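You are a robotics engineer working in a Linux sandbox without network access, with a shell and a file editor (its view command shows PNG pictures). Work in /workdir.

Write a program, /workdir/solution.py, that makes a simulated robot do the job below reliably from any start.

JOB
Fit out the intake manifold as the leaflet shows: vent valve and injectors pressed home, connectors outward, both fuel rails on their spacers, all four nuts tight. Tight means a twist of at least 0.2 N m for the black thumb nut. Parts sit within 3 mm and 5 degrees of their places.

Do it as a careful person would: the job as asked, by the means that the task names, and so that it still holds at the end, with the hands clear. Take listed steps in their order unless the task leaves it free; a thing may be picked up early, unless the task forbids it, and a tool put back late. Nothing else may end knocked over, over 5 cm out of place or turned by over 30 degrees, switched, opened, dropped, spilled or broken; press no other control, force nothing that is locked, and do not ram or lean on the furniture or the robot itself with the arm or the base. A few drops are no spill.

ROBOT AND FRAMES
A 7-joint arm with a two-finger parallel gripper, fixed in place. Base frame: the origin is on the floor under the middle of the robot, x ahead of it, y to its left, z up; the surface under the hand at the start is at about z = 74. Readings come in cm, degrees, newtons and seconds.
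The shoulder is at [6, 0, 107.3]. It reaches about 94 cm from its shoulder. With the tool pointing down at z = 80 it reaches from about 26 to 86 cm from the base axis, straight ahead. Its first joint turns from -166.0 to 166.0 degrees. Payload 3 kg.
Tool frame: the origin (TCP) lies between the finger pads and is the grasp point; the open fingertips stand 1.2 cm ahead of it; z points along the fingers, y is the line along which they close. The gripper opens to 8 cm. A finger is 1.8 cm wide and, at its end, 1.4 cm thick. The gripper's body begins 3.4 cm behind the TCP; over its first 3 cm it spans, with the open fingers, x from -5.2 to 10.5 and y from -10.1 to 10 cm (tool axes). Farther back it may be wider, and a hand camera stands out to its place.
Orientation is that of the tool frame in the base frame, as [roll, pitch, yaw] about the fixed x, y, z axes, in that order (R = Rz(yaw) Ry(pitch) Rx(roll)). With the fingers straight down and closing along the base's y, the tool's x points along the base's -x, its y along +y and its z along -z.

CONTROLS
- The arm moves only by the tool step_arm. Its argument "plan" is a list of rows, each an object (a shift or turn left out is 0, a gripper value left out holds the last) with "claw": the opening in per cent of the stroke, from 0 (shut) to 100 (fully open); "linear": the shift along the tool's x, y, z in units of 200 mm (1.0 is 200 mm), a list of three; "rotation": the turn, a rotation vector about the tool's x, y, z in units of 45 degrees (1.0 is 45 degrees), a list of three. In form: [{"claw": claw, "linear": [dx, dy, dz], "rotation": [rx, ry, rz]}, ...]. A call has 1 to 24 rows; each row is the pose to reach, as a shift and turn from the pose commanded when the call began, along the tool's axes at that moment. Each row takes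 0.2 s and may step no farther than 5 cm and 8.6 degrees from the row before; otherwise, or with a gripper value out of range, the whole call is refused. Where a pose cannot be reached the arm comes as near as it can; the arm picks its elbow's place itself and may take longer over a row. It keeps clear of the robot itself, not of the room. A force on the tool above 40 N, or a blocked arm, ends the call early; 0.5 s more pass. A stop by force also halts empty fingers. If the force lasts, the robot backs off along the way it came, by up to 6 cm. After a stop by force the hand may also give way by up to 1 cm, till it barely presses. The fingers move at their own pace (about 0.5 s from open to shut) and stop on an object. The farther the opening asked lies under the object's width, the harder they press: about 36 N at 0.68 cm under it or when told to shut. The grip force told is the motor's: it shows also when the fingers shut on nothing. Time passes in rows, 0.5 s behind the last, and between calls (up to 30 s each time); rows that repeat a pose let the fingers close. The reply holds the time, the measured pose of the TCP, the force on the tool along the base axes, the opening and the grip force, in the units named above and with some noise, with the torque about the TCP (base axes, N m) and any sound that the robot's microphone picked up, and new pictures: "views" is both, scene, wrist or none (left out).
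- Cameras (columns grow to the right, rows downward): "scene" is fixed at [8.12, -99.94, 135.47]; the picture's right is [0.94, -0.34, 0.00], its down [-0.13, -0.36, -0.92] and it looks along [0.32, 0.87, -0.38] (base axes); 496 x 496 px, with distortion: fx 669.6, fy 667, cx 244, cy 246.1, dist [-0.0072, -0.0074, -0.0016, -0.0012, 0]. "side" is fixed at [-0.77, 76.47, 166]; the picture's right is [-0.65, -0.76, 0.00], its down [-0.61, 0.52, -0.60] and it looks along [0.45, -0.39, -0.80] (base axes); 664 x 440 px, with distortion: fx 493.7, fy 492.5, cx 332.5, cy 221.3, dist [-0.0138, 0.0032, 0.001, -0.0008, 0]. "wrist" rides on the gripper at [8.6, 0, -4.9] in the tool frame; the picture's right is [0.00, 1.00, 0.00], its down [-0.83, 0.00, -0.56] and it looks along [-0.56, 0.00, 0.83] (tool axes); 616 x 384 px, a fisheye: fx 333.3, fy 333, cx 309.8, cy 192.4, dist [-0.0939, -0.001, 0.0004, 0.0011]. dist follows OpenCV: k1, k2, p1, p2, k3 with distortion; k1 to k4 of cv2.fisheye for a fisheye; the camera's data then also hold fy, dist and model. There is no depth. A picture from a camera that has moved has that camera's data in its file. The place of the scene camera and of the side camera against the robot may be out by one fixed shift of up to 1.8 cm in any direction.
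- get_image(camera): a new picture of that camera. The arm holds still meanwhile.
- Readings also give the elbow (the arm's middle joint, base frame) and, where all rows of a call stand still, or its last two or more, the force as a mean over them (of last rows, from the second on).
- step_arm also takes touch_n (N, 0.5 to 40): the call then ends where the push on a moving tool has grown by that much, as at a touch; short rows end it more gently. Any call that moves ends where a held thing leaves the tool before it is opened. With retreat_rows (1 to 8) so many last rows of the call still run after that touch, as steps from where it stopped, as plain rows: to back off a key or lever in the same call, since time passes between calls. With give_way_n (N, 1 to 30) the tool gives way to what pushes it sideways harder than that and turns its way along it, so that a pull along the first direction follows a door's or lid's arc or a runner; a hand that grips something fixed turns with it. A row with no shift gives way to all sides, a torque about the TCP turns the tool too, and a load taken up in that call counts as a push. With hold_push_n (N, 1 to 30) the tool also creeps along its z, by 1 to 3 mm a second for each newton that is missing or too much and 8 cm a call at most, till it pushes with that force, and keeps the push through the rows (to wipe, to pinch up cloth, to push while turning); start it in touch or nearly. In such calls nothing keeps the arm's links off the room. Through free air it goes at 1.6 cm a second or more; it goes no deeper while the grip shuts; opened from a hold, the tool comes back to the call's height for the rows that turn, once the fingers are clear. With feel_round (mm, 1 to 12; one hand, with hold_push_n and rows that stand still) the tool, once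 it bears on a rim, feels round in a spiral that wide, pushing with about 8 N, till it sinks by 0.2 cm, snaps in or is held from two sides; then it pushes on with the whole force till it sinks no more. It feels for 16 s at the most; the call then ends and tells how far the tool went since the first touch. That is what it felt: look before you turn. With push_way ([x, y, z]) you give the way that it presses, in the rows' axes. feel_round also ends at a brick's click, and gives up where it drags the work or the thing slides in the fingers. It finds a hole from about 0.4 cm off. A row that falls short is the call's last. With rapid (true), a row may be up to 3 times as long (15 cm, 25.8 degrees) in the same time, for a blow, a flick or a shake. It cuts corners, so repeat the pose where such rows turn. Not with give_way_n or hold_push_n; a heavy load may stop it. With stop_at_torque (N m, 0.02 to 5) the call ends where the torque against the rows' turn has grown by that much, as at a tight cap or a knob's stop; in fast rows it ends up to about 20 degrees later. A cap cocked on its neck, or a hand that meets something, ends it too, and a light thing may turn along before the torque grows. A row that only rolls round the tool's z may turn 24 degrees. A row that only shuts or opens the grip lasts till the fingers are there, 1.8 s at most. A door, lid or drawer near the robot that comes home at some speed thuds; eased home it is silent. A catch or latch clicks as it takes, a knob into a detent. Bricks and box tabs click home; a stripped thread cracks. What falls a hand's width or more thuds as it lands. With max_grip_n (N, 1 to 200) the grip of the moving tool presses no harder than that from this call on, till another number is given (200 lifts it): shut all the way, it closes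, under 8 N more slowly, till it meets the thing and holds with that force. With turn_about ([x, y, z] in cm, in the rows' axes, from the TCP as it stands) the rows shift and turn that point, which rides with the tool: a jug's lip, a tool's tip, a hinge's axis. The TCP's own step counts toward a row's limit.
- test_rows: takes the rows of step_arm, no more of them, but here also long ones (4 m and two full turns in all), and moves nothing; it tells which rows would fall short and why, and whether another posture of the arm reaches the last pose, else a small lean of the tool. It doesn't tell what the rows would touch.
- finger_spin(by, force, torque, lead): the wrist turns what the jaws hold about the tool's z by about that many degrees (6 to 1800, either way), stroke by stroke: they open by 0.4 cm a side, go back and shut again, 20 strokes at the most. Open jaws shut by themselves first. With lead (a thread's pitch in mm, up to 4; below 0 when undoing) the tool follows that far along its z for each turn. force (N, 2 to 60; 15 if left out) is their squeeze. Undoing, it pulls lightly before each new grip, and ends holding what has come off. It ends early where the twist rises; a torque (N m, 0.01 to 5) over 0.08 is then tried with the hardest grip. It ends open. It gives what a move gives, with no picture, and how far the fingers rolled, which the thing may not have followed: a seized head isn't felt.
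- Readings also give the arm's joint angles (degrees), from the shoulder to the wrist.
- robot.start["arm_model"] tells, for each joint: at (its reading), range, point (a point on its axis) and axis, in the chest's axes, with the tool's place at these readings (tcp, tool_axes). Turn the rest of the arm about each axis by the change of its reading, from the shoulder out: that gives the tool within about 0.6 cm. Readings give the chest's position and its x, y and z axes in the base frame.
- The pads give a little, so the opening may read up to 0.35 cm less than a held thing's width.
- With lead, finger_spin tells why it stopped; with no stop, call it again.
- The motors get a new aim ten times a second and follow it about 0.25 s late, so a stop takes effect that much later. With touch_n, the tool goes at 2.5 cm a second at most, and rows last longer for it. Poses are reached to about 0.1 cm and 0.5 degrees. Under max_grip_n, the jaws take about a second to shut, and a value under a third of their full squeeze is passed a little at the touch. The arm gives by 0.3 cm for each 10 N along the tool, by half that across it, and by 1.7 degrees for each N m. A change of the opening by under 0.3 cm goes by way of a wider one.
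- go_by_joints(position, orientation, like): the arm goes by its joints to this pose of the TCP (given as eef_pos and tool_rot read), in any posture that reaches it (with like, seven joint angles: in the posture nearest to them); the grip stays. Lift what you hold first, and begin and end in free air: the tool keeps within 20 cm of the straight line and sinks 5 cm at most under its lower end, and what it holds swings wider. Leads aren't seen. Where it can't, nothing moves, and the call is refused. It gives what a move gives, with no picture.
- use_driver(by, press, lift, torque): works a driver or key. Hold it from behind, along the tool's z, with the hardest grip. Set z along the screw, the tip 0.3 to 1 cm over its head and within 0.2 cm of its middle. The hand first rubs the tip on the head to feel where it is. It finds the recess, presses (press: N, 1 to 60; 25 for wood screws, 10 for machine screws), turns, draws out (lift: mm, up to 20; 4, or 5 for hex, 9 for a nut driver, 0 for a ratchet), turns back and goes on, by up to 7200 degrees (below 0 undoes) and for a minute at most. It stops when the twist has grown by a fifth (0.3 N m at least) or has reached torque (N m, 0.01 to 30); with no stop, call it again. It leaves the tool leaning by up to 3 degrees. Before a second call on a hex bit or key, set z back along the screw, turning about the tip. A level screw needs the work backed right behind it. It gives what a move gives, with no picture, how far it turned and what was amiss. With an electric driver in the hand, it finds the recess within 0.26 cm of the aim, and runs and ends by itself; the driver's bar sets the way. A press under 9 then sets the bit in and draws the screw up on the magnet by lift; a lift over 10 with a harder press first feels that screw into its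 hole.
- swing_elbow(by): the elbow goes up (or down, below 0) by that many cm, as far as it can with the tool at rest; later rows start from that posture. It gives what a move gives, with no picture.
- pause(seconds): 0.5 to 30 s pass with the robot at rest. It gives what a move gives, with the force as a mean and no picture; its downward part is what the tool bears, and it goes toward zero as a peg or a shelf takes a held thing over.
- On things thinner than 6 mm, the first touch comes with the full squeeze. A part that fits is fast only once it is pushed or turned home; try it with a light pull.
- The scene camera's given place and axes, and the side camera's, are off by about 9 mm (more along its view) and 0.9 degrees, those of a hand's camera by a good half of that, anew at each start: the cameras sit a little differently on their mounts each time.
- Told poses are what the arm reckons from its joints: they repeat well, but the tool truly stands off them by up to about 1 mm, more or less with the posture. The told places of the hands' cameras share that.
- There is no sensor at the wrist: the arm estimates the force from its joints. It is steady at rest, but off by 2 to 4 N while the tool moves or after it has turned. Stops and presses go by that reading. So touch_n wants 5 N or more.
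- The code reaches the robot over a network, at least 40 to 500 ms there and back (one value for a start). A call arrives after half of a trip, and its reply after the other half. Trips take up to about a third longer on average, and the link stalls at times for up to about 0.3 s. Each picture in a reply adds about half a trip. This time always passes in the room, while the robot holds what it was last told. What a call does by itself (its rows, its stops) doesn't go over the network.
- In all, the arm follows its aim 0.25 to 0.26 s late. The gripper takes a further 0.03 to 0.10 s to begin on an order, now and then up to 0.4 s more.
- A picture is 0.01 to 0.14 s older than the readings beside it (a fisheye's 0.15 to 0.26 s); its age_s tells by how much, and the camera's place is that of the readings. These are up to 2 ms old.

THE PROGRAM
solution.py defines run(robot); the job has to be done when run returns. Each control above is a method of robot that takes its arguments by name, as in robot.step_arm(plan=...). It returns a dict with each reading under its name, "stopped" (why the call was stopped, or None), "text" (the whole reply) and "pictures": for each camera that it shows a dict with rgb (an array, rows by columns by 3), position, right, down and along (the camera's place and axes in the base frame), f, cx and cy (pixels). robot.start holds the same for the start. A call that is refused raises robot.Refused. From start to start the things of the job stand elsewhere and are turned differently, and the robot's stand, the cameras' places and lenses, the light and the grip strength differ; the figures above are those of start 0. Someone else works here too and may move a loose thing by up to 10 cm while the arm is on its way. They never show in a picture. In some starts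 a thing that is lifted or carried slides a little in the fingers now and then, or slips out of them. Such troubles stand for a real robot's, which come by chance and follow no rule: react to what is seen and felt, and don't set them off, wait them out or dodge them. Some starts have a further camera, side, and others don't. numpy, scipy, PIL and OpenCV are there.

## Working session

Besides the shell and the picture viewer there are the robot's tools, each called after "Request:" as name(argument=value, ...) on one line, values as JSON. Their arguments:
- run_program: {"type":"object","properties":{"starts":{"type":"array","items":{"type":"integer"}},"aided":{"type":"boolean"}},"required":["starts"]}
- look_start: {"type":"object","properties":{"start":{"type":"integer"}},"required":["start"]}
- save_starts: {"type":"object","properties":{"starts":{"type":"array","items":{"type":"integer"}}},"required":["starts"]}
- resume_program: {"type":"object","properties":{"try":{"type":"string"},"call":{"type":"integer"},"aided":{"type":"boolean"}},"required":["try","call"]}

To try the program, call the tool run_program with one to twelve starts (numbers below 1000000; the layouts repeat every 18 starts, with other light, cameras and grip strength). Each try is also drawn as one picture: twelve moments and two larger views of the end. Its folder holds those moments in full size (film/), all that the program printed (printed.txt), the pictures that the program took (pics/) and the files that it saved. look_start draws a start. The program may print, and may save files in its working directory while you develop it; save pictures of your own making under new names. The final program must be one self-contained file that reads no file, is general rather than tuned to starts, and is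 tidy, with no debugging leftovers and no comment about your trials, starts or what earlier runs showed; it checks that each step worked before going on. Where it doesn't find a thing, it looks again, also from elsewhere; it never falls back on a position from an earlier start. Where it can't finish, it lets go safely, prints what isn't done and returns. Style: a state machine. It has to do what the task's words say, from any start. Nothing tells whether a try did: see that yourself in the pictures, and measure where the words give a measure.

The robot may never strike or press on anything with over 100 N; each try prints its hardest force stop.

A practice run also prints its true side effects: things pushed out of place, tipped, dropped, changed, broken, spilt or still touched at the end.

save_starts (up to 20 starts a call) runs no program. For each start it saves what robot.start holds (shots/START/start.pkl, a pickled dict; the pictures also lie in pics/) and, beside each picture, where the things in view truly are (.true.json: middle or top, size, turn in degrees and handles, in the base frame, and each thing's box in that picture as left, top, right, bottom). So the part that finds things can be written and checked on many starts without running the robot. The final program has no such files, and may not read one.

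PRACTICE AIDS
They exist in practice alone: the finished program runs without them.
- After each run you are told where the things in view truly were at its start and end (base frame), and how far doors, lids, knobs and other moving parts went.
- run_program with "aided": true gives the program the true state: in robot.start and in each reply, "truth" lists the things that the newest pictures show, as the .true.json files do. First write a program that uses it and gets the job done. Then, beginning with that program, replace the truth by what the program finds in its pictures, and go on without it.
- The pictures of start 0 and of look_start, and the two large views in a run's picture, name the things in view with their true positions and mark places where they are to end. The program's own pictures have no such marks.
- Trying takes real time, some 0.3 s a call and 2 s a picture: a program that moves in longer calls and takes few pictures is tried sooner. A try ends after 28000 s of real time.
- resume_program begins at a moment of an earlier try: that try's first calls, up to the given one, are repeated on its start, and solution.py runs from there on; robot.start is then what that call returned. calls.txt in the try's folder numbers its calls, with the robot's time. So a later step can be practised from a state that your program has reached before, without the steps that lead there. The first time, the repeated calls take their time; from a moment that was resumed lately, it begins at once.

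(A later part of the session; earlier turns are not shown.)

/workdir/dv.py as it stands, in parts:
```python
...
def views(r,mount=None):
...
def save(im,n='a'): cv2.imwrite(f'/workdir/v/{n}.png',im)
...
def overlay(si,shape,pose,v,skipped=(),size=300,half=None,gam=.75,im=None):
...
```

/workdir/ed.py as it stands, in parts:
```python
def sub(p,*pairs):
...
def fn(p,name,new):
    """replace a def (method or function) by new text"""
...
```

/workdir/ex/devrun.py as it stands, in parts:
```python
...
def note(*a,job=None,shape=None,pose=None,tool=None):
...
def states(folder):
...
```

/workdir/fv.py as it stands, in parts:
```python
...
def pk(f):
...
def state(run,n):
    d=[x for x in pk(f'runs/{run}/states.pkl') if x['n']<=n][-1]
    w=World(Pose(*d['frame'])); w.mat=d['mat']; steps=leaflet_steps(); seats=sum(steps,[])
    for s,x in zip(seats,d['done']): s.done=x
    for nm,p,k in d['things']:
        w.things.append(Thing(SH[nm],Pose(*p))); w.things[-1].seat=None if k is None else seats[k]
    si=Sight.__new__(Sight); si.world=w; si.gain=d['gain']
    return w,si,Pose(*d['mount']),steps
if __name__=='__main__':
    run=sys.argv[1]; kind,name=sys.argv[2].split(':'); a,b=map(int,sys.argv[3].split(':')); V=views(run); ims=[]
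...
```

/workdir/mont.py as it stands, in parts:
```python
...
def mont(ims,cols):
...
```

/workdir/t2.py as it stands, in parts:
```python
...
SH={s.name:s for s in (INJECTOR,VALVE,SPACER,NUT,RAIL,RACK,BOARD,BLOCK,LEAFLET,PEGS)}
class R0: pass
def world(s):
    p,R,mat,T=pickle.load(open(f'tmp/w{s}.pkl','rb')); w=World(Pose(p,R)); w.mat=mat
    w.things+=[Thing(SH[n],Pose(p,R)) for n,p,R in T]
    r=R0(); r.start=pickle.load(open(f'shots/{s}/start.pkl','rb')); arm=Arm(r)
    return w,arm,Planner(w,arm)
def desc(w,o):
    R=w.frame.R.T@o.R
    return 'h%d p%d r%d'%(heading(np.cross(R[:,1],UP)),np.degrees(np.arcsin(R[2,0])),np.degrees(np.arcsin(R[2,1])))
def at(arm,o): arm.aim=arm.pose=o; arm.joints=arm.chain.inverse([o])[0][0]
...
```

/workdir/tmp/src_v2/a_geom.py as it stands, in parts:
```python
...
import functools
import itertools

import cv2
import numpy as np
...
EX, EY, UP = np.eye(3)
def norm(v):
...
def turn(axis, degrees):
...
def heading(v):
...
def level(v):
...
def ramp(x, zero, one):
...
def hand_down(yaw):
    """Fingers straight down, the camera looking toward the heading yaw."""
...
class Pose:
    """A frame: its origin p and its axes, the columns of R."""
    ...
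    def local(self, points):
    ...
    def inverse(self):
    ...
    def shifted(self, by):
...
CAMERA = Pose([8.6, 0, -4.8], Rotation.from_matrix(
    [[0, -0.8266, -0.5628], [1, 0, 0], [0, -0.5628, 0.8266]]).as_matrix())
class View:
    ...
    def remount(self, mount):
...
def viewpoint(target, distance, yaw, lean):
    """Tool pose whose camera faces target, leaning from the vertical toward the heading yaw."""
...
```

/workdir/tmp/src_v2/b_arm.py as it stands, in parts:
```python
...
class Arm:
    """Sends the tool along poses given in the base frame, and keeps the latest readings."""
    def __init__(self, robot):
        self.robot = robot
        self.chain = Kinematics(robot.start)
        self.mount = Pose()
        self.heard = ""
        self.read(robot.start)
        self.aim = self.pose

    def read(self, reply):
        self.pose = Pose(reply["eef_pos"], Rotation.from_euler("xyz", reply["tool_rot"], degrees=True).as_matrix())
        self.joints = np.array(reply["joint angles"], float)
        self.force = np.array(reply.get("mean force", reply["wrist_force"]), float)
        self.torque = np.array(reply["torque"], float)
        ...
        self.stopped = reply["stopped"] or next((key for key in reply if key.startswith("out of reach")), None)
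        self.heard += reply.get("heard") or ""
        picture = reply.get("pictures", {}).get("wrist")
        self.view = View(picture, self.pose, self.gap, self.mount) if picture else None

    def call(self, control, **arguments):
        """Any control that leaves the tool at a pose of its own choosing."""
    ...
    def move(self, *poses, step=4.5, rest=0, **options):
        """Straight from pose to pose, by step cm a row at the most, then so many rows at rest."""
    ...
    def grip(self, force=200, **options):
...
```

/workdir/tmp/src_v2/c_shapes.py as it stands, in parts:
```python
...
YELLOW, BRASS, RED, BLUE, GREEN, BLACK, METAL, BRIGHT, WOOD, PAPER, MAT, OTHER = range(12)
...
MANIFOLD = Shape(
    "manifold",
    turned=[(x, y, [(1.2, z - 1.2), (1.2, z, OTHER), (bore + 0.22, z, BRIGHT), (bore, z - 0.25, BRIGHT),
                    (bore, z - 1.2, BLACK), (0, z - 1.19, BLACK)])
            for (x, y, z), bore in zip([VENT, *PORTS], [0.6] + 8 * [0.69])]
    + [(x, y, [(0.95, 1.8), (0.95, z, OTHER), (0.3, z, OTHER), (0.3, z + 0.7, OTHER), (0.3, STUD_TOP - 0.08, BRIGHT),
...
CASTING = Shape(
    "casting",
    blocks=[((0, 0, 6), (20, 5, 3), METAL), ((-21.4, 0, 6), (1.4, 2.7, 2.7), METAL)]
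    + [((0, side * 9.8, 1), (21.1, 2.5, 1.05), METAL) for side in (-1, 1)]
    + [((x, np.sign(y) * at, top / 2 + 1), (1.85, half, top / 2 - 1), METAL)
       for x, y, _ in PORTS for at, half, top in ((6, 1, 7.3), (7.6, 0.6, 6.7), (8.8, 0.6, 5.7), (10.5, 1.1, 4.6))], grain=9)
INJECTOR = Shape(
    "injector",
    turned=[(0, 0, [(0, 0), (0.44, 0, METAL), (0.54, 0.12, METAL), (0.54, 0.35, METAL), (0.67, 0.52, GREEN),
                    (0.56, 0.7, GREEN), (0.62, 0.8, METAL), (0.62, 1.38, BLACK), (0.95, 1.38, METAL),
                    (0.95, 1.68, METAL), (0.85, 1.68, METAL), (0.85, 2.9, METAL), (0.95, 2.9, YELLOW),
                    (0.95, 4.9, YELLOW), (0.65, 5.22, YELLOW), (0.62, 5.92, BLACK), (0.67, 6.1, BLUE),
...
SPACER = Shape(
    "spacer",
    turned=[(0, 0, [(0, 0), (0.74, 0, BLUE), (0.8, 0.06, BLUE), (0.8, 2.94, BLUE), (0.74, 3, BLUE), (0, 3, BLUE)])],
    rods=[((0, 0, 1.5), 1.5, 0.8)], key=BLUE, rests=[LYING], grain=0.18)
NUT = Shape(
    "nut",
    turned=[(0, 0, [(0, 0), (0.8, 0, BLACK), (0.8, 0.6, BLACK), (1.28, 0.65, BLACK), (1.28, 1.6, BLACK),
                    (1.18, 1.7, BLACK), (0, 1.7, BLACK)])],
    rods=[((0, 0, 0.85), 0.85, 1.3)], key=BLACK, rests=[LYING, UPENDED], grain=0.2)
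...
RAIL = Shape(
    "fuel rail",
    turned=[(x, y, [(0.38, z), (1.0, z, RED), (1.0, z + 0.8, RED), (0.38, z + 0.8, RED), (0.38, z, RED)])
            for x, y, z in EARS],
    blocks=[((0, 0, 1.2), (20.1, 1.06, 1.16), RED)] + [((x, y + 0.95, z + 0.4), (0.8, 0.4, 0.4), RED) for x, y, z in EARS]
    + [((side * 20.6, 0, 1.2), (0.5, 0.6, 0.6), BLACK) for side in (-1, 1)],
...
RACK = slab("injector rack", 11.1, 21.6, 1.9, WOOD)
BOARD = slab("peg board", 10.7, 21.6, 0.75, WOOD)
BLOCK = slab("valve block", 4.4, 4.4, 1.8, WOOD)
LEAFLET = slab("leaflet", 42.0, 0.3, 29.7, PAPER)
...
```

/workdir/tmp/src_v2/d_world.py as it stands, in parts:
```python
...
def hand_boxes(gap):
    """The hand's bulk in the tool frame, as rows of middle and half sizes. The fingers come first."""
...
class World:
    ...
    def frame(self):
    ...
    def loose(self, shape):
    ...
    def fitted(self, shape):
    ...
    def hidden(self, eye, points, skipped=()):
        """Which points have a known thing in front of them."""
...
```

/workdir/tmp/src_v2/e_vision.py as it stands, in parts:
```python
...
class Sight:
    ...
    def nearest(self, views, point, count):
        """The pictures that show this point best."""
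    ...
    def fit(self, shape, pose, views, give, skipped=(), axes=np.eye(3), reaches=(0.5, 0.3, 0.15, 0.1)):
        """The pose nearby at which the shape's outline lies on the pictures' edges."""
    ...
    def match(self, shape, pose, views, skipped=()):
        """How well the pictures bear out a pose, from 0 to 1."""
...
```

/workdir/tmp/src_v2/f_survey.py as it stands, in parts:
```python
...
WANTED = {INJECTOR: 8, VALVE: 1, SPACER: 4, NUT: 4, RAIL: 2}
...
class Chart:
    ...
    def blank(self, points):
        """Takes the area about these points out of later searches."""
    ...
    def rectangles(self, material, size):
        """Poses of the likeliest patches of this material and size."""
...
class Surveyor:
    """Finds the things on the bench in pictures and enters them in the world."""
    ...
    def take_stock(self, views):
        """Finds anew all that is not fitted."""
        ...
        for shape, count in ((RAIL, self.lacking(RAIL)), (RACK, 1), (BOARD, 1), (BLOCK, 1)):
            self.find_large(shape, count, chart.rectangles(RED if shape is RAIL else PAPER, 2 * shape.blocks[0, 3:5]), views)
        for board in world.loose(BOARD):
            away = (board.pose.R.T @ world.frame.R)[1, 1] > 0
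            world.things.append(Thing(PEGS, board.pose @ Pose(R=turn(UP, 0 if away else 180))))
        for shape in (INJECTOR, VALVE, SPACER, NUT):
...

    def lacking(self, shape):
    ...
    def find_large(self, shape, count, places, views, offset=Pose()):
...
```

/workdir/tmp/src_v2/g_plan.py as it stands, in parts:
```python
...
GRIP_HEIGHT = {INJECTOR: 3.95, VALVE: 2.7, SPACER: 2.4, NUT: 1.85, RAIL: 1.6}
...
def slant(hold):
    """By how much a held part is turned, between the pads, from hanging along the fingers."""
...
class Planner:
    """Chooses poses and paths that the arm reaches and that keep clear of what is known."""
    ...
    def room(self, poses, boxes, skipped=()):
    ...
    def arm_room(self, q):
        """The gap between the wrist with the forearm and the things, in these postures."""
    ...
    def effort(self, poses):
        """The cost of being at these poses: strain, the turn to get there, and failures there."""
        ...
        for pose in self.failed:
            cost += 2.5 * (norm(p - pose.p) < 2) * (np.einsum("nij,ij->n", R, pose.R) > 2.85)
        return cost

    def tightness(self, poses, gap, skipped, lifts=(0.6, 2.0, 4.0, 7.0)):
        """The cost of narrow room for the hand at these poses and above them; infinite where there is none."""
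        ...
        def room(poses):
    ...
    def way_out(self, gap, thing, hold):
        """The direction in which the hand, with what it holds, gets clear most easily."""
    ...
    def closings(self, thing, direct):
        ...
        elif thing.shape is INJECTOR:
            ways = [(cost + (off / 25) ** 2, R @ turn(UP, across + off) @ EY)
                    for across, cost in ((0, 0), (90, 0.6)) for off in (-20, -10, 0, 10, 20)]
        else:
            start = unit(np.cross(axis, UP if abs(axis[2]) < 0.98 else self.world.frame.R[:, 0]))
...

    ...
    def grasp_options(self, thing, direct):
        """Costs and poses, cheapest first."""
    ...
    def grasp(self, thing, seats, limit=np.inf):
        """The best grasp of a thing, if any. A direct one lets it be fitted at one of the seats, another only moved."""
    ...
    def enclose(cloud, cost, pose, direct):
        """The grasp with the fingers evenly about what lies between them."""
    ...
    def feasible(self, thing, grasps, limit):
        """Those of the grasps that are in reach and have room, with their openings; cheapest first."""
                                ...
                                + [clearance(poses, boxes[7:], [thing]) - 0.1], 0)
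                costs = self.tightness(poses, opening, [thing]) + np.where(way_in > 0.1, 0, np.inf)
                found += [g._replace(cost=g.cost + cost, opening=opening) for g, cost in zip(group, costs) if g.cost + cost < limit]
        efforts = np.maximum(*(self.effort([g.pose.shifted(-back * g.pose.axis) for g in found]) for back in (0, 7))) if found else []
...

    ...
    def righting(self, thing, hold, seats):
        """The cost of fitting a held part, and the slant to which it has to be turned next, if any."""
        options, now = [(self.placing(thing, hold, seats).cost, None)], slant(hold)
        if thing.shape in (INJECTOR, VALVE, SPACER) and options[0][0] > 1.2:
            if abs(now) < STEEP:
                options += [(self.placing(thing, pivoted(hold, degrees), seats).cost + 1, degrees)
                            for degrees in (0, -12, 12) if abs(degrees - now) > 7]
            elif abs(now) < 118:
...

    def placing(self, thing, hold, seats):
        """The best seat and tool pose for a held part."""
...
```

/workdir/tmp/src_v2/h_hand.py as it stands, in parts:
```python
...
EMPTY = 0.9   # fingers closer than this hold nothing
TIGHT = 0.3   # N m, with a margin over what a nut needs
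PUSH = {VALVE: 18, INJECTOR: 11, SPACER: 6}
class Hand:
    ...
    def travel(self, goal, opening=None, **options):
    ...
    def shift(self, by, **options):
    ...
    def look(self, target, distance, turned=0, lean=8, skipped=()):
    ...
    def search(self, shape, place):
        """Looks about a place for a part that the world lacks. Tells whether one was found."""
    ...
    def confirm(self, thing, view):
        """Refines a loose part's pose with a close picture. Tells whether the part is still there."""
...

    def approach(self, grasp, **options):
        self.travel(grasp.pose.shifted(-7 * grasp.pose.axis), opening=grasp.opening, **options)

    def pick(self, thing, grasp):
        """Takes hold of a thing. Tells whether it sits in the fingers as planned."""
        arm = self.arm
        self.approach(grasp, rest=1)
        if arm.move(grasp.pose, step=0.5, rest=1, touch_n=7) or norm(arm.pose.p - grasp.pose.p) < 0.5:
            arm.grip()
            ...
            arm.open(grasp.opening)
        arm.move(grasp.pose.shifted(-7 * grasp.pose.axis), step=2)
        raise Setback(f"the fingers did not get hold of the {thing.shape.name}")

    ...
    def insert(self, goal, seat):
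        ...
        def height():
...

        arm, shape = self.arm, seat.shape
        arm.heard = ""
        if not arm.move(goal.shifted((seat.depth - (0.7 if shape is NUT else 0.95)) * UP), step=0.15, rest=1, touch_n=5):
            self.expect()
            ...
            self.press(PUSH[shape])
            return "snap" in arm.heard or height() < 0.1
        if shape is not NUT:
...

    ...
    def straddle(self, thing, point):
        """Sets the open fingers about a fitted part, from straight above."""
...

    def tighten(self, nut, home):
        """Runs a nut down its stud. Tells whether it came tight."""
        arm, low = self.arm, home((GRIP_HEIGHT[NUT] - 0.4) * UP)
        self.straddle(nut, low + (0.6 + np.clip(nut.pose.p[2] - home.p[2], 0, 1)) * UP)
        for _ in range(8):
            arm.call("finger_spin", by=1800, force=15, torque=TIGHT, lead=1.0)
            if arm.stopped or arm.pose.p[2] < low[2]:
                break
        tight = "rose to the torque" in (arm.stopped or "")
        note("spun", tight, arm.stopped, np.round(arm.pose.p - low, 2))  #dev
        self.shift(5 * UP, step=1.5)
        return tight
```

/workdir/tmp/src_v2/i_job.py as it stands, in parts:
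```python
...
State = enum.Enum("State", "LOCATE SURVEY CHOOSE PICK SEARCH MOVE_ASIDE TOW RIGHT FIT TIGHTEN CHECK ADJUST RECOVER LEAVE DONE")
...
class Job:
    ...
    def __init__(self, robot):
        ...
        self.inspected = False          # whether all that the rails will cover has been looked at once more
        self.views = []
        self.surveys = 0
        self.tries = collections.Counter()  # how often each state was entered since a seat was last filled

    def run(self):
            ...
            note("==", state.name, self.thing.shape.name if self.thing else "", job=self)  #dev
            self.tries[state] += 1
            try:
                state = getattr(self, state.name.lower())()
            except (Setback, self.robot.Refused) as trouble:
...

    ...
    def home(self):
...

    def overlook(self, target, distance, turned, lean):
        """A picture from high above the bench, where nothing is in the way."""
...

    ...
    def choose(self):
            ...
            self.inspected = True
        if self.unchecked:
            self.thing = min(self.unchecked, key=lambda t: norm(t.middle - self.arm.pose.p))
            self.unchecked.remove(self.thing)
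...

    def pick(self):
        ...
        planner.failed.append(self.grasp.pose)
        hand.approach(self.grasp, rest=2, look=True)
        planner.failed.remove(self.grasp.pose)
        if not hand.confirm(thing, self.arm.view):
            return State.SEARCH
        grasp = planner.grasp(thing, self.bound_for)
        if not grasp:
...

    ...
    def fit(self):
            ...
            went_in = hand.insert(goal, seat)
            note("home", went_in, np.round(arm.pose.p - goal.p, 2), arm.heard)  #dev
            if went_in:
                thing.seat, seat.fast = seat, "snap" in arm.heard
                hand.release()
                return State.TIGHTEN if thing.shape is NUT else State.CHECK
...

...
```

View /workdir/v/a.png

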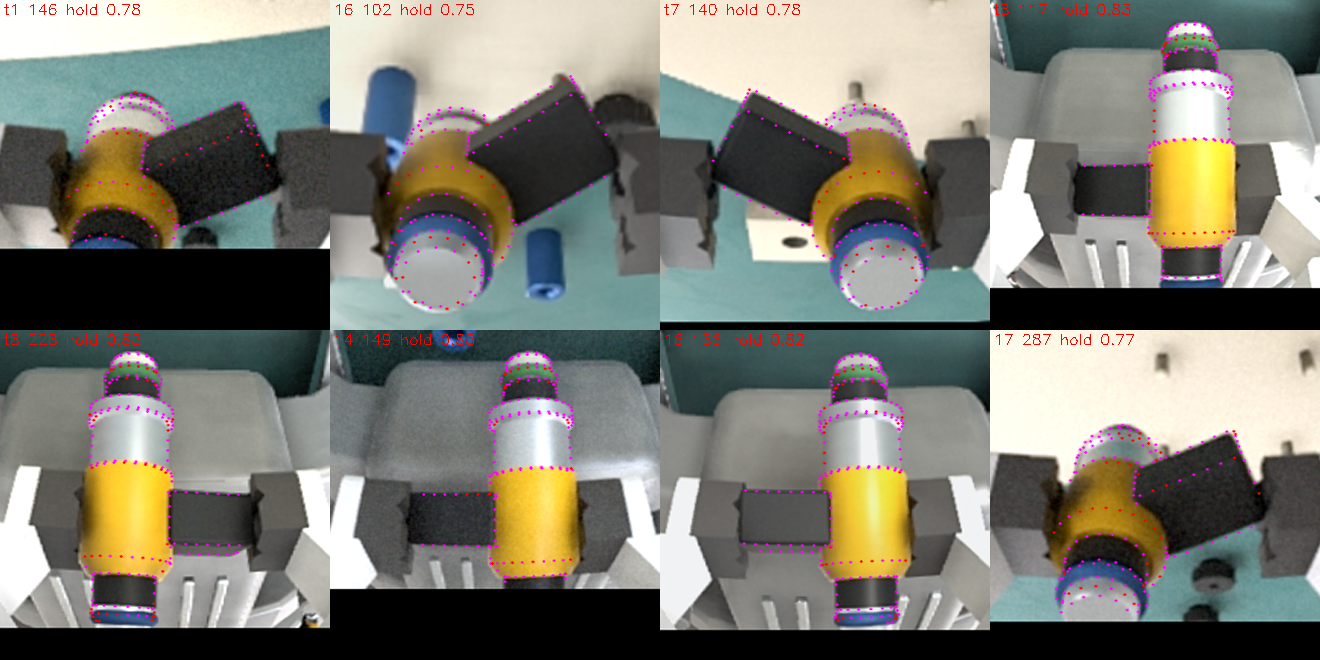

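```bash
cd /workdir && python3 - <<'E'
from ed import *
sub('/workdir/fv.py',"d=[x for x in pk(f'runs/{run}/states.pkl') if x['n']<=n][-1]","D=pk(f'runs/{run}/states.pkl'); d=([D[0]]+[x for x in D if x['n']<=n])[-1]",
"if __name__=='__main__':","""class R0: pass
def planner(run,n):
    w,si,m,steps=state(run,n); L=pk(f'runs/{run}/log.pkl'); r=R0(); r.start=L[0]; arm=Arm(r); arm.mount=m
    arm.read([o for o in L if o['n']<=n and 'wrist_force' in o][-1]); arm.aim=arm.pose
    return w,si,arm,Planner(w,arm),steps
def desc(w,o):
    R=w.frame.R.T@o.R
    return '%s h%d p%d r%d'%(w.frame.local(o.p).round(1),heading(np.cross(R[:,1],UP)),np.degrees(np.arcsin(R[2,0])),np.degrees(np.arcsin(R[2,1])))
if __name__=='__main__':""")
E
python3 pv.py 015_start14 5,12,13,6 2; python3 - <<'E'
from fv import *
for d in sorted(glob.glob('runs/015*')):
    w,si,m,_=state(d[5:],14)
    print(d,[(t.shape.name[:9],w.frame.local(t.pose.p).round()[:2].tolist()) for t in w.things if t.shape in(RACK,BOARD,BLOCK)])
w,si,arm,pl,steps=planner('015_start14',370)
for t in w.things[2:]:
    if not t.seat: print(t.shape.name,w.frame.local(t.middle))
t=w.loose(SPACER)[0]
for p in (10,20,30,40,50):
  for h in (0,180):
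    o=Pose(t.pose.p+2.4*UP+.45*w.frame.R[:,0],w.frame.R@turn(EY,p)@hand_down(h)); B=hand_boxes(2.6); q,s=pl.chain.inverse([o])
    print(p,h,np.array([pl.room([o],B[k:k+1],[t])[0] for k in range(len(B))]).round(1),q.round(),s,pl.arm_room(q))
E
python3 ls.py 015_start13 433:439 v | cut -c1-150
```

```text
runs/015_start1 [('injector ', [-31.0, -2.0]), ('peg board', [25.0, -1.0]), ('valve blo', [41.0, -2.0])]
runs/015_start13 [('injector ', [-31.0, -2.0]), ('peg board', [31.0, -2.0]), ('valve blo', [41.0, -2.0])]
runs/015_start14 [('injector ', [-31.0, -2.0]), ('peg board', [31.0, -2.0]), ('valve blo', [41.0, -2.0])]
runs/015_start15 [('injector ', [-31.0, -2.0]), ('peg board', [31.0, -2.0]), ('valve blo', [41.0, -2.0])]
runs/015_start16 [('injector ', [-32.0, -2.0]), ('peg board', [28.0, 0.0]), ('valve blo', [30.0, 9.0])]
runs/015_start17 [('injector ', [-31.0, -2.0]), ('peg board', [31.0, -2.0]), ('valve blo', [41.0, -2.0])]
runs/015_start7 [('injector ', [-31.0, -2.0]), ('peg board', [27.0, -1.0]), ('valve blo', [41.0, -2.0])]
runs/015_start8 [('injector ', [-31.0, -2.0]), ('peg board', [29.0, -3.0]), ('valve blo', [41.0, -2.0])]
leaflet [ 0.   34.62 13.04]
fuel rail [24.15 22.29  1.22]
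fuel rail [-26.28  21.95   1.22]
injector rack [-31.49  -1.98   0.95]
peg board [30.57 -1.99  0.37]
valve block [40.91 -2.03  0.9 ]
pegs [30.57 -1.99  1.37]
spacer [20.86  2.28  1.48]
nut [  7.65 -16.56   0.86]
nut [31.77 15.74  0.82]
nut [42.59  8.15  0.82]
nut [-43.98   0.04   0.79]
10 0 [ 0.5  0.5  0.5  0.5  0.6  0.6 -0.1  2.   1.9 -0.5  1.   2.   2. ] [[  4.  42.   2. 104.  10.  41.  43.]] [0.] [2.]
10 180 [ 0.5  0.5  0.5  0.5  0.6  0.6 -0.1 -1.8  1.9  2.   2.   2.   2. ] [[   4.   42.    2.  104.   10.   41. -137.]] [0.] [2.]
20 0 [0.5 0.5 0.7 0.7 0.9 0.9 0.6 2.  2.  0.3 1.5 2.  2. ] [[ 1. 45.  3. 97. 16. 52. 37.]] [0.] [2.]
20 180 [ 0.5  0.5  0.7  0.7  0.9  0.9  0.6 -1.3  2.   1.4  2.   2.   2. ] [[   1.   45.    3.   97.   16.   52. -143.]] [0.] [2.]
30 0 [0.5 0.5 0.9 0.9 1.2 1.2 1.3 1.6 2.  0.9 2.  2.  2. ] [[-2. 50.  4. 89. 20. 64. 34.]] [0.] [2.]
30 180 [ 0.5  0.5  0.9  0.9  1.2  1.2  1.3 -0.6  2.  -0.5  2.   2.   2. ] [[  -2.   50.    4.   89.   20.   64. -146.]] [0.] [2.]
40 0 [0.5 0.5 1.1 1.1 1.5 1.5 2.  0.4 2.  1.3 2.  2.  2. ] [[-4. 56.  5. 80. 24. 76. 32.]] [0.] [2.]
40 180 [ 0.5  0.5  1.1  1.1  1.5  1.5  2.   0.3  2.  -1.5  2.   2.   2. ] [[  -4.   55.    5.   80.   24.   76. -148.]] [0.] [2.]
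50 0 [ 0.4  0.4  1.3  1.3  1.9  1.9  2.  -0.4  2.   1.8  2.   2.   2. ] [[-6. 63.  6. 69. 27. 89. 32.]] [0.] [2.]
50 180 [ 0.4  0.4  1.3  1.3  1.9  1.9  2.   1.3  2.  -3.5  1.3  2.   2. ] [[  -6.   63.    6.   69.   27.   89. -148.]] [0.] [2.]

  #433 go_by_joints p=[45.9 -29.91 94.81] F=[3.5 1.6 8.3] gap=7.99/0
  #434 7P p=[46.0 -29.83 83.99] F=[2.6 3.1 6.5] gap=2.97/0
confirm 3 .69 [.35 .84] at [21.6 -4.2 1.2] t1 TRUE [.02 .03 -.22] t0 y177.0/-31
grasp c2.9 w1.6/2.6 True [21.6 -4.3 2.3] h0 p19 r0
  #435 5 p=[46.53 -29.89 82.96] F=[.9 -.2 6.5] gap=2.57/0
  #436 15 {touch_n: 7} p=[46.61 -27.46 76.39] F=[1.1 .3 .0] gap=2.57/0
  #437 1 {max_grip_n: 200} p=[46.61 -27.46 76.4] F=[1.3 .1 .0] gap=1.57/23
  #438 4 p=[46.59 -28.48 79.15] F=[.6 2.3 -1.4] gap=0.00/18
SETBACK the spacer slipped out
== RECOVER spacer t=1290
  #439 1 p=[46.62 -28.48 79.22] F=[1.2 2.4 -1.1] gap=1.00/0
```

View /workdir/v/a.png

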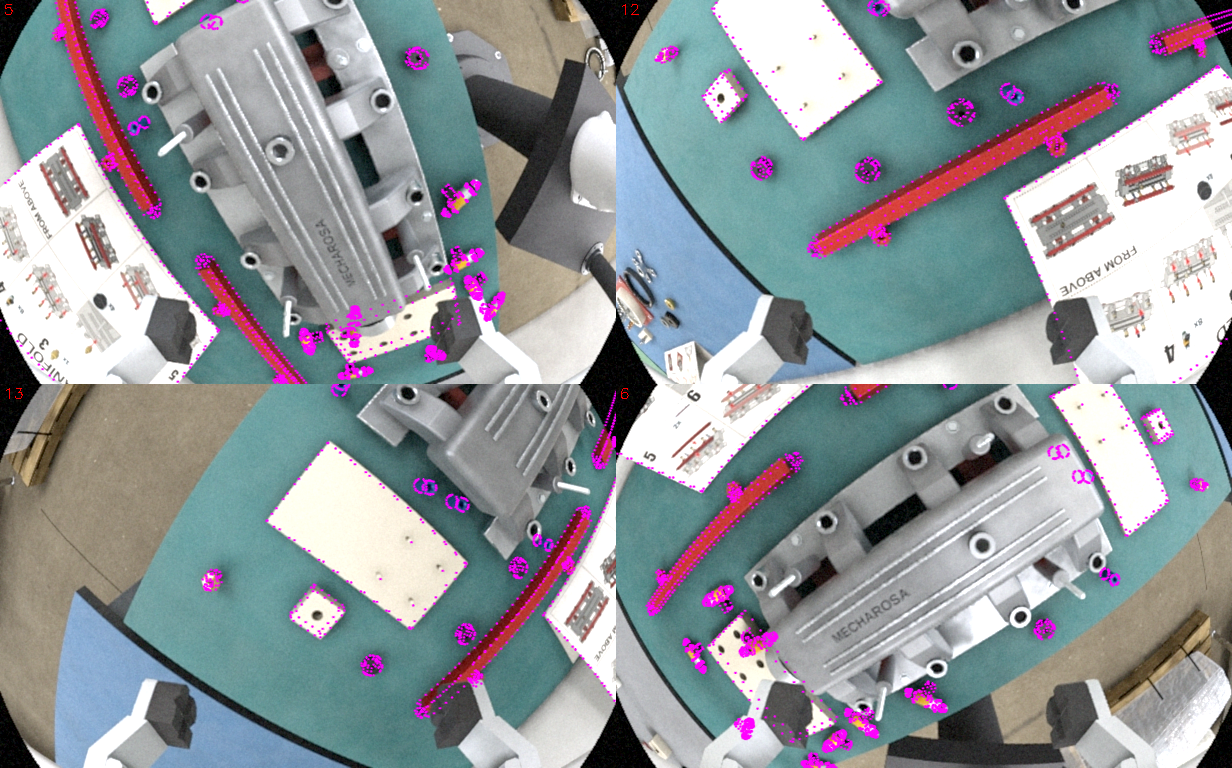

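```bash
cd /workdir && python3 - <<'E'
from fv import *
w,si,arm,pl,steps=planner('015_start14',370)
t=w.loose(SPACER)[0]; seats=[s for s in steps[2] if not s.done]
print(t.pose.axis, t.pose.p)
cloud = t.pose(np.r_[t.shape.points, t.shape.skin[:, :3]])
O=pl.grasp_options(t,True); print(len(O))
G=[g for g in (pl.enclose(cloud,*o,True) for o in O) if g]; print(len(G))
P=[g.pose for g in G]; B=hand_boxes(2.4); r=pl.room(P,B,[t]); print((r>0.1).sum(), r.max())
for k in np.argsort(-r)[:6]:
    o=P[k]; print(desc(w,o),G[k].cost,r[k],[pl.room([o.shifted(l*UP)],B,[t]).round(2) for l in (.6,2,4,7)],[pl.room([o.shifted(-l*o.axis)],B,[t]).round(2) for l in (1.5,3.5,7)],pl.effort([o]))
print(len(pl.feasible(t,G,99)), pl.grasp(t,seats))
E
```

```text
[0. 0. 1.] [67.25  7.99 73.99]
4692
4692
18 0.5937884336588539
[21.2  2.3  2.2] h0 p29 r0 2.5612744519839437 0.5937884336588539 [array([0.29]), array([-0.14]), array([-0.14]), array([-0.14])] [array([0.61]), array([1.61]), array([2.])] [0.04]
[21.2  2.3  2.4] h0 p29 r0 2.621274451983944 0.4937895364947871 [array([0.19]), array([-0.14]), array([-0.14]), array([-0.14])] [array([0.61]), array([1.61]), array([2.])] [0.04]
[21.3  2.3  2.6] h0 p19 r0 2.304360871737439 0.4234008375335294 [array([0.22]), array([0.02]), array([0.02]), array([0.02])] [array([0.53]), array([1.22]), array([2.])] [0.04]
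[21.2  2.3  2.6] h0 p29 r0 2.801274451983944 0.3937906393307202 [array([0.09]), array([-0.14]), array([-0.14]), array([-0.11])] [array([0.61]), array([1.61]), array([2.])] [0.04]
[21.3  2.3  2.4] h0 p19 r0 2.124360871737439 0.366539322317033 [array([0.29]), array([0.02]), array([0.02]), array([0.02])] [array([0.53]), array([1.22]), array([2.])] [0.04]
[21.3  2.3  2.8] h0 p19 r0 2.604360871737439 0.354997579522381 [array([0.15]), array([0.02]), array([0.02]), array([0.02])] [array([0.53]), array([1.22]), array([2.])] [0.04]
0 None
```

```bash
cd /workdir && python3 - <<'E'
from ed import *
sub('a_geom.py','import itertools\n','import itertools\nimport re\n')
sub('b_arm.py','''        self.heard = ""
''','''        self.sounds = []  # snaps and pops not yet attended to, each with the tool's place
''','''        self.heard += reply.get("heard") or ""
''','''        self.sounds += [(sound, self.pose.p) for sound in re.findall("snap|pop", reply.get("heard") or "")]
''')
sub('g_plan.py','''                costs = self.tightness(poses, opening, [thing]) + np.where(way_in > 0.1, 0, np.inf)
''','''                costs = np.minimum(self.tightness(poses, opening, [thing]), 2.5 + 4 * ramp(way_in, 0.85, 0) ** 2)
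                costs[way_in < 0.1] = np.inf
''','''            cost += 2.5 * (norm(p - pose.p) < 2) * (np.einsum("nij,ij->n", R, pose.R) > 2.85)
''','''            alike = 1.8 * (np.einsum("nij,ij->n", R, pose.R) > 2.85) + 1.5 * (abs(R[:, :, 1] @ pose.R[:, 1]) > 0.95)
            cost += alike * (norm(p - pose.p) < 2)
''','''            ways = [(cost + (off / 25) ** 2, R @ turn(UP, across + off) @ EY)
                    for across, cost in ((0, 0), (90, 0.6)) for off in (-20, -10, 0, 10, 20)]
''','''            ways = [((off / 13) ** 2, R @ turn(UP, off) @ EY) for off in (-15, -10, -5, 0, 5, 10, 15)]
            ways += [(0.6 + (off / 25) ** 2, R @ turn(UP, off) @ EX) for off in (-20, -10, 0, 10, 20)]
''','''        options, now = [(self.placing(thing, hold, seats).cost, None)], slant(hold)
''','''        options, now = [(self.placing(thing, hold, seats).cost, None)], slant(hold)
        cocked = thing.shape is INJECTOR and 0.5 < abs(hold.R[1, 1]) < 0.972  # it would roll off its connector's edge
''','''                            for degrees in (0, -12, 12) if abs(degrees - now) > 7]''','''                            for degrees in (0, -12, 12) if abs(degrees - now) > 7 and not cocked]''')
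sub('f_survey.py','''            self.find_large(shape, count, chart.rectangles(RED if shape is RAIL else PAPER, 2 * shape.blocks[0, 3:5]), views)
''','''            self.find_large(shape, count, chart.rectangles(RED if shape is RAIL else PAPER, 2 * shape.blocks[0, 3:5]), views)
            for thing in world.loose(shape):
                chart.blank(thing.pose(shape.points))
''')
sub('h_hand.py','''    def approach(self, grasp, **options):
        self.travel(grasp.pose.shifted(-7 * grasp.pose.axis), opening=grasp.opening, **options)
''','''    def approach(self, thing, grasp):
        """Goes up to a thing and returns a close picture of it."""
        before, points = grasp.pose.shifted(-7 * grasp.pose.axis), thing.pose(thing.shape.points)
        if self.world.hidden((before @ CAMERA).p, points[norm(points - grasp.pose.p) < 6], [thing]).mean() > 0.4:
            return self.look(grasp.pose.p, 18, skipped=[thing])
        self.travel(before, opening=grasp.opening, rest=2, look=True)
        return self.arm.view
''','''        arm = self.arm
        self.approach(grasp, rest=1)
''','''        arm, before = self.arm, grasp.pose.shifted(-7 * grasp.pose.axis)
        self.travel(before, opening=grasp.opening, rest=1)
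''','''        arm.move(grasp.pose.shifted(-7 * grasp.pose.axis), step=2)
        raise''','''        arm.move(before, step=2)
        raise''','''        arm, shape = self.arm, seat.shape
        arm.heard = ""
''','''        arm, shape, sounds = self.arm, seat.shape, len(self.arm.sounds)
''','''return "snap" in arm.heard or height() < 0.1''','''return len(arm.sounds) > sounds or height() < 0.1''',
'TIGHT = 0.3   # N m, with a margin over what a nut needs','''TIGHT = 0.24  # N m: what a nut needs, and a margin for the reading
TORQUE = 0.3  # N m: what is aimed at''')
fn('h_hand.py','tighten','''
    def tighten(self, nut, home):
        """Runs a nut down its stud and tightens it with the hardest grip. Tells whether it came tight."""
        arm, low, rise = self.arm, home((GRIP_HEIGHT[NUT] - 0.4) * UP), np.clip(nut.pose.p[2] - home.p[2], 0, 1)
        self.straddle(nut, low + (0.6 + rise) * UP)
        twists = [0] if rise < 0.1 else []
        for _ in range(10):
            arm.call("finger_spin", by=90 if twists else 1800, force=60 if twists else 15, torque=TORQUE, lead=1.0)
            reached = re.search(r"about ([0-9.]+) N m|rose to the torque", arm.stopped or "")
            twists = twists + [float(reached[1] or TORQUE)] if reached else []
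            if TORQUE in twists or len(twists) > 3 or arm.pose.p[2] < low[2] or (arm.stopped and not reached):
                break
        note("spun", max(twists, default=0) >= TIGHT, twists, arm.stopped, np.round(arm.pose.p - low, 2))  #dev
        self.shift(5 * UP, step=1.5)
        return max(twists, default=0) >= TIGHT
''')
sub('i_job.py','''np.round(arm.pose.p - goal.p, 2), arm.heard)''','''np.round(arm.pose.p - goal.p, 2), *[s for s, _ in arm.sounds])''',
'''                thing.seat, seat.fast = seat, "snap" in arm.heard
''','''                thing.seat = seat
''','''            self.tries[state] += 1
''','''            self.tries[state] += 1
            self.listen()
''','''    def overlook(self''','''    def listen(self):
        """A snap tells that the valve or injector nearest the hand has gone home, a pop that it has come loose."""
        while self.arm.sounds and self.world:
            sound, place = self.arm.sounds.pop(0)
            seat = min(self.steps[0] + self.steps[1], key=lambda s: norm(level(self.world.frame(s.pose.p) - place)))
            seat.fast = sound == "snap"

    def overlook(self''','''        hand.approach(self.grasp, rest=2, look=True)
        planner.failed.remove(self.grasp.pose)
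        if not hand.confirm(thing, self.arm.view):
            return State.SEARCH
''','''        if not hand.confirm(thing, hand.approach(thing, self.grasp)):
            return State.SEARCH
        planner.failed.remove(self.grasp.pose)
''','''        if self.unchecked:
''','''        if not self.seats and not self.gone_over:
            self.unchecked, self.gone_over = self.world.fitted(NUT), True
            for nut in self.unchecked:
                nut.seat.fast = False
        if self.unchecked:
''','''        self.views = []
        self.surveys = 0
''','''        self.gone_over = False          # whether all nuts have been tried once more
        self.views = []
        self.surveys = 0
''')
E
cat > t10.py <<'E'
from fv import *
import time
# offline re-survey of a run's first pictures
for run in sys.argv[1:]:
    w,si,m,_=state(run,0); D=pk(f'runs/{run}/states.pkl')[0]; V=[v for v in views(run) if v.n<=D['n']]
    for v in V: v.remount(m)
    t0=time.time(); Surveyor(si).take_stock(V)
    print(run,'%.0fs'%(time.time()-t0),[(t.shape.name[:9],w.frame.local(t.pose.p).round()[:2].tolist(),round(float(t.score),2)) for t in w.things if t.shape in(RACK,BOARD,BLOCK)],[Surveyor(si).lacking(s) for s in WANTED])
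E
python3 t10.py 015_start16 015_start1;  python3 - <<'E'
from fv import *
w,si,arm,pl,steps=planner('015_start14',370)
t=w.loose(SPACER)[0]; seats=[s for s in steps[2] if not s.done]
g=pl.grasp(t,seats); print(g.cost,desc(w,g.pose),g.direct); arm.aim=g.pose; print(w.frame.R.T@pl.way_out(1.6,t,g.pose.inverse()@t.pose))
o=pl.viewpoint(g.pose.p,18,skipped=[t]); print(desc(w,o), w.hidden((o@CAMERA).p,t.pose(t.shape.points),[t]).mean())
E
```

```text
015_start16 27s [('injector ', [-32.0, -2.0], 0.86), ('peg board', [28.0, 0.0], 0.8), ('valve blo', [41.0, -2.0], 0.55)] [0, 0, 0, 0, 0]
015_start1 29s [('injector ', [-31.0, -2.0], 0.85), ('peg board', [25.0, -1.0], 0.92), ('valve blo', [41.0, -2.0], 0.84)] [0, 0, 0, 0, 0]
5.239339424314109 [21.3  2.3  2.2] h0 p19 r0 True
[0.51 0.   0.86]
[23.2  4.7 11.9] h52 p26 r0 0.15833333333333333
```

```bash
cd /workdir && python3 - <<'E'
from fv import *
run='015_start16'
w,si,m,_=state(run,0); D=pk(f'runs/{run}/states.pkl')[0]; V=[v for v in views(run) if v.n<=D['n']]
for v in V: v.remount(m)
w.things=[t for t in w.things if t.shape in (MANIFOLD,CASTING,RACK,BOARD,LEAFLET)]
near=si.nearest(V,w.frame([41,-2,2.5]),5); ims=[]
for yaw in (0,30,60):
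    o=si.fit(BLOCK,w.frame@Pose([41,-2,0],turn(UP,yaw)),near,(2,2,.01,.01,.01,15),reaches=(2.0, 1.0, 0.5, 0.2)); print(w.frame.local(o.p),heading(w.frame.R.T@o.R[:,0]),si.match(BLOCK,o,near))
    if yaw==0: ims+=[overlay(si,BLOCK,o,v,size=240) for v in near]
save(mont(ims,5))
E
```

```text
[40.95 -2.03 -0.  ] 0.24917411331204703 0.5478598010507051
[40.95 -2.03 -0.  ] 0.5366007745603435 0.5463693497251298
[40.95 -2.03 -0.  ] 89.87166885217721 0.5488478594262094
```

View /workdir/v/a.png

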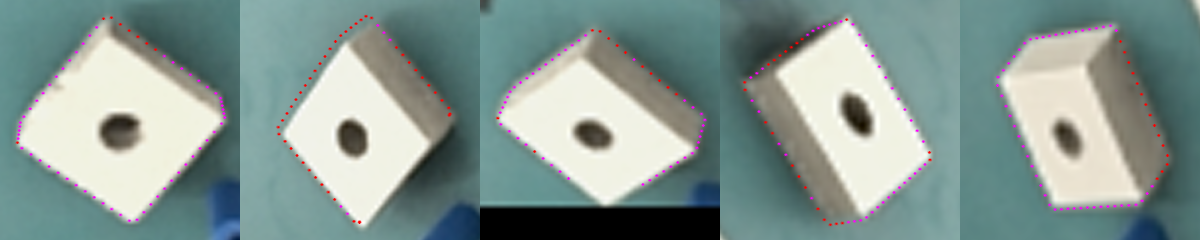

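```bash
cd /workdir; ls; wc -l src/*.py; cat build.sh; grep -n "0\.5" src/*.py | grep -i score
```

```text
P0.npy
P1.npy
__pycache__
an.py
build.sh
cal0.npy
cals.pkl
cals2.pkl
dv.py
ed.py
ex
fv.py
fv2.py
g1.py
g10.py
g11.py
g12.py
g13.py
g14.py
g15.py
g16.py
g17.py
g18.py
g19.py
g2.py
g20.py
g21.py
g22.py
g23.py
g24.py
g3.py
g4.py
g5.py
g6.py
g7.py
g8.py
g9.py
geo.py
lg.sh
ls.py
mont.py
pics
pr.py
pv.py
runs
sh.py
shots
shp.py
solution.py
src
st.py
st2.py
start0
sv.py
t1.py
t10.py
t2.py
t3.py
t4.py
t5.py
t6.py
t7.py
t8.py
t9.py
tb.py
tmp
tr.py
v
   197 src/a_geom.py
   156 src/b_arm.py
   202 src/c_shapes.py
   153 src/d_world.py
   173 src/e_vision.py
   284 src/f_survey.py
   395 src/g_plan.py
   244 src/h_hand.py
   265 src/i_job.py
  2069 total
#!/bin/bash
# build.sh dev ['extra python'] | build.sh final
cd /workdir
if [ "$1" = dev ]; then cat src/*.py ex/dev.py ex/devrun.py > solution.py; echo -e "$2" >> solution.py
else cat src/*.py | grep -v '#dev$' > solution.py; fi
python3 -m py_compile solution.py && wc -l solution.py
src/f_survey.py:104:            for row, column in np.argwhere((score == cv2.dilate(score, np.ones((15, 15)))) & (score > 0.03 + 0.5 * score.max()))[:20]:
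src/f_survey.py:153:            if score > 0.5:
```

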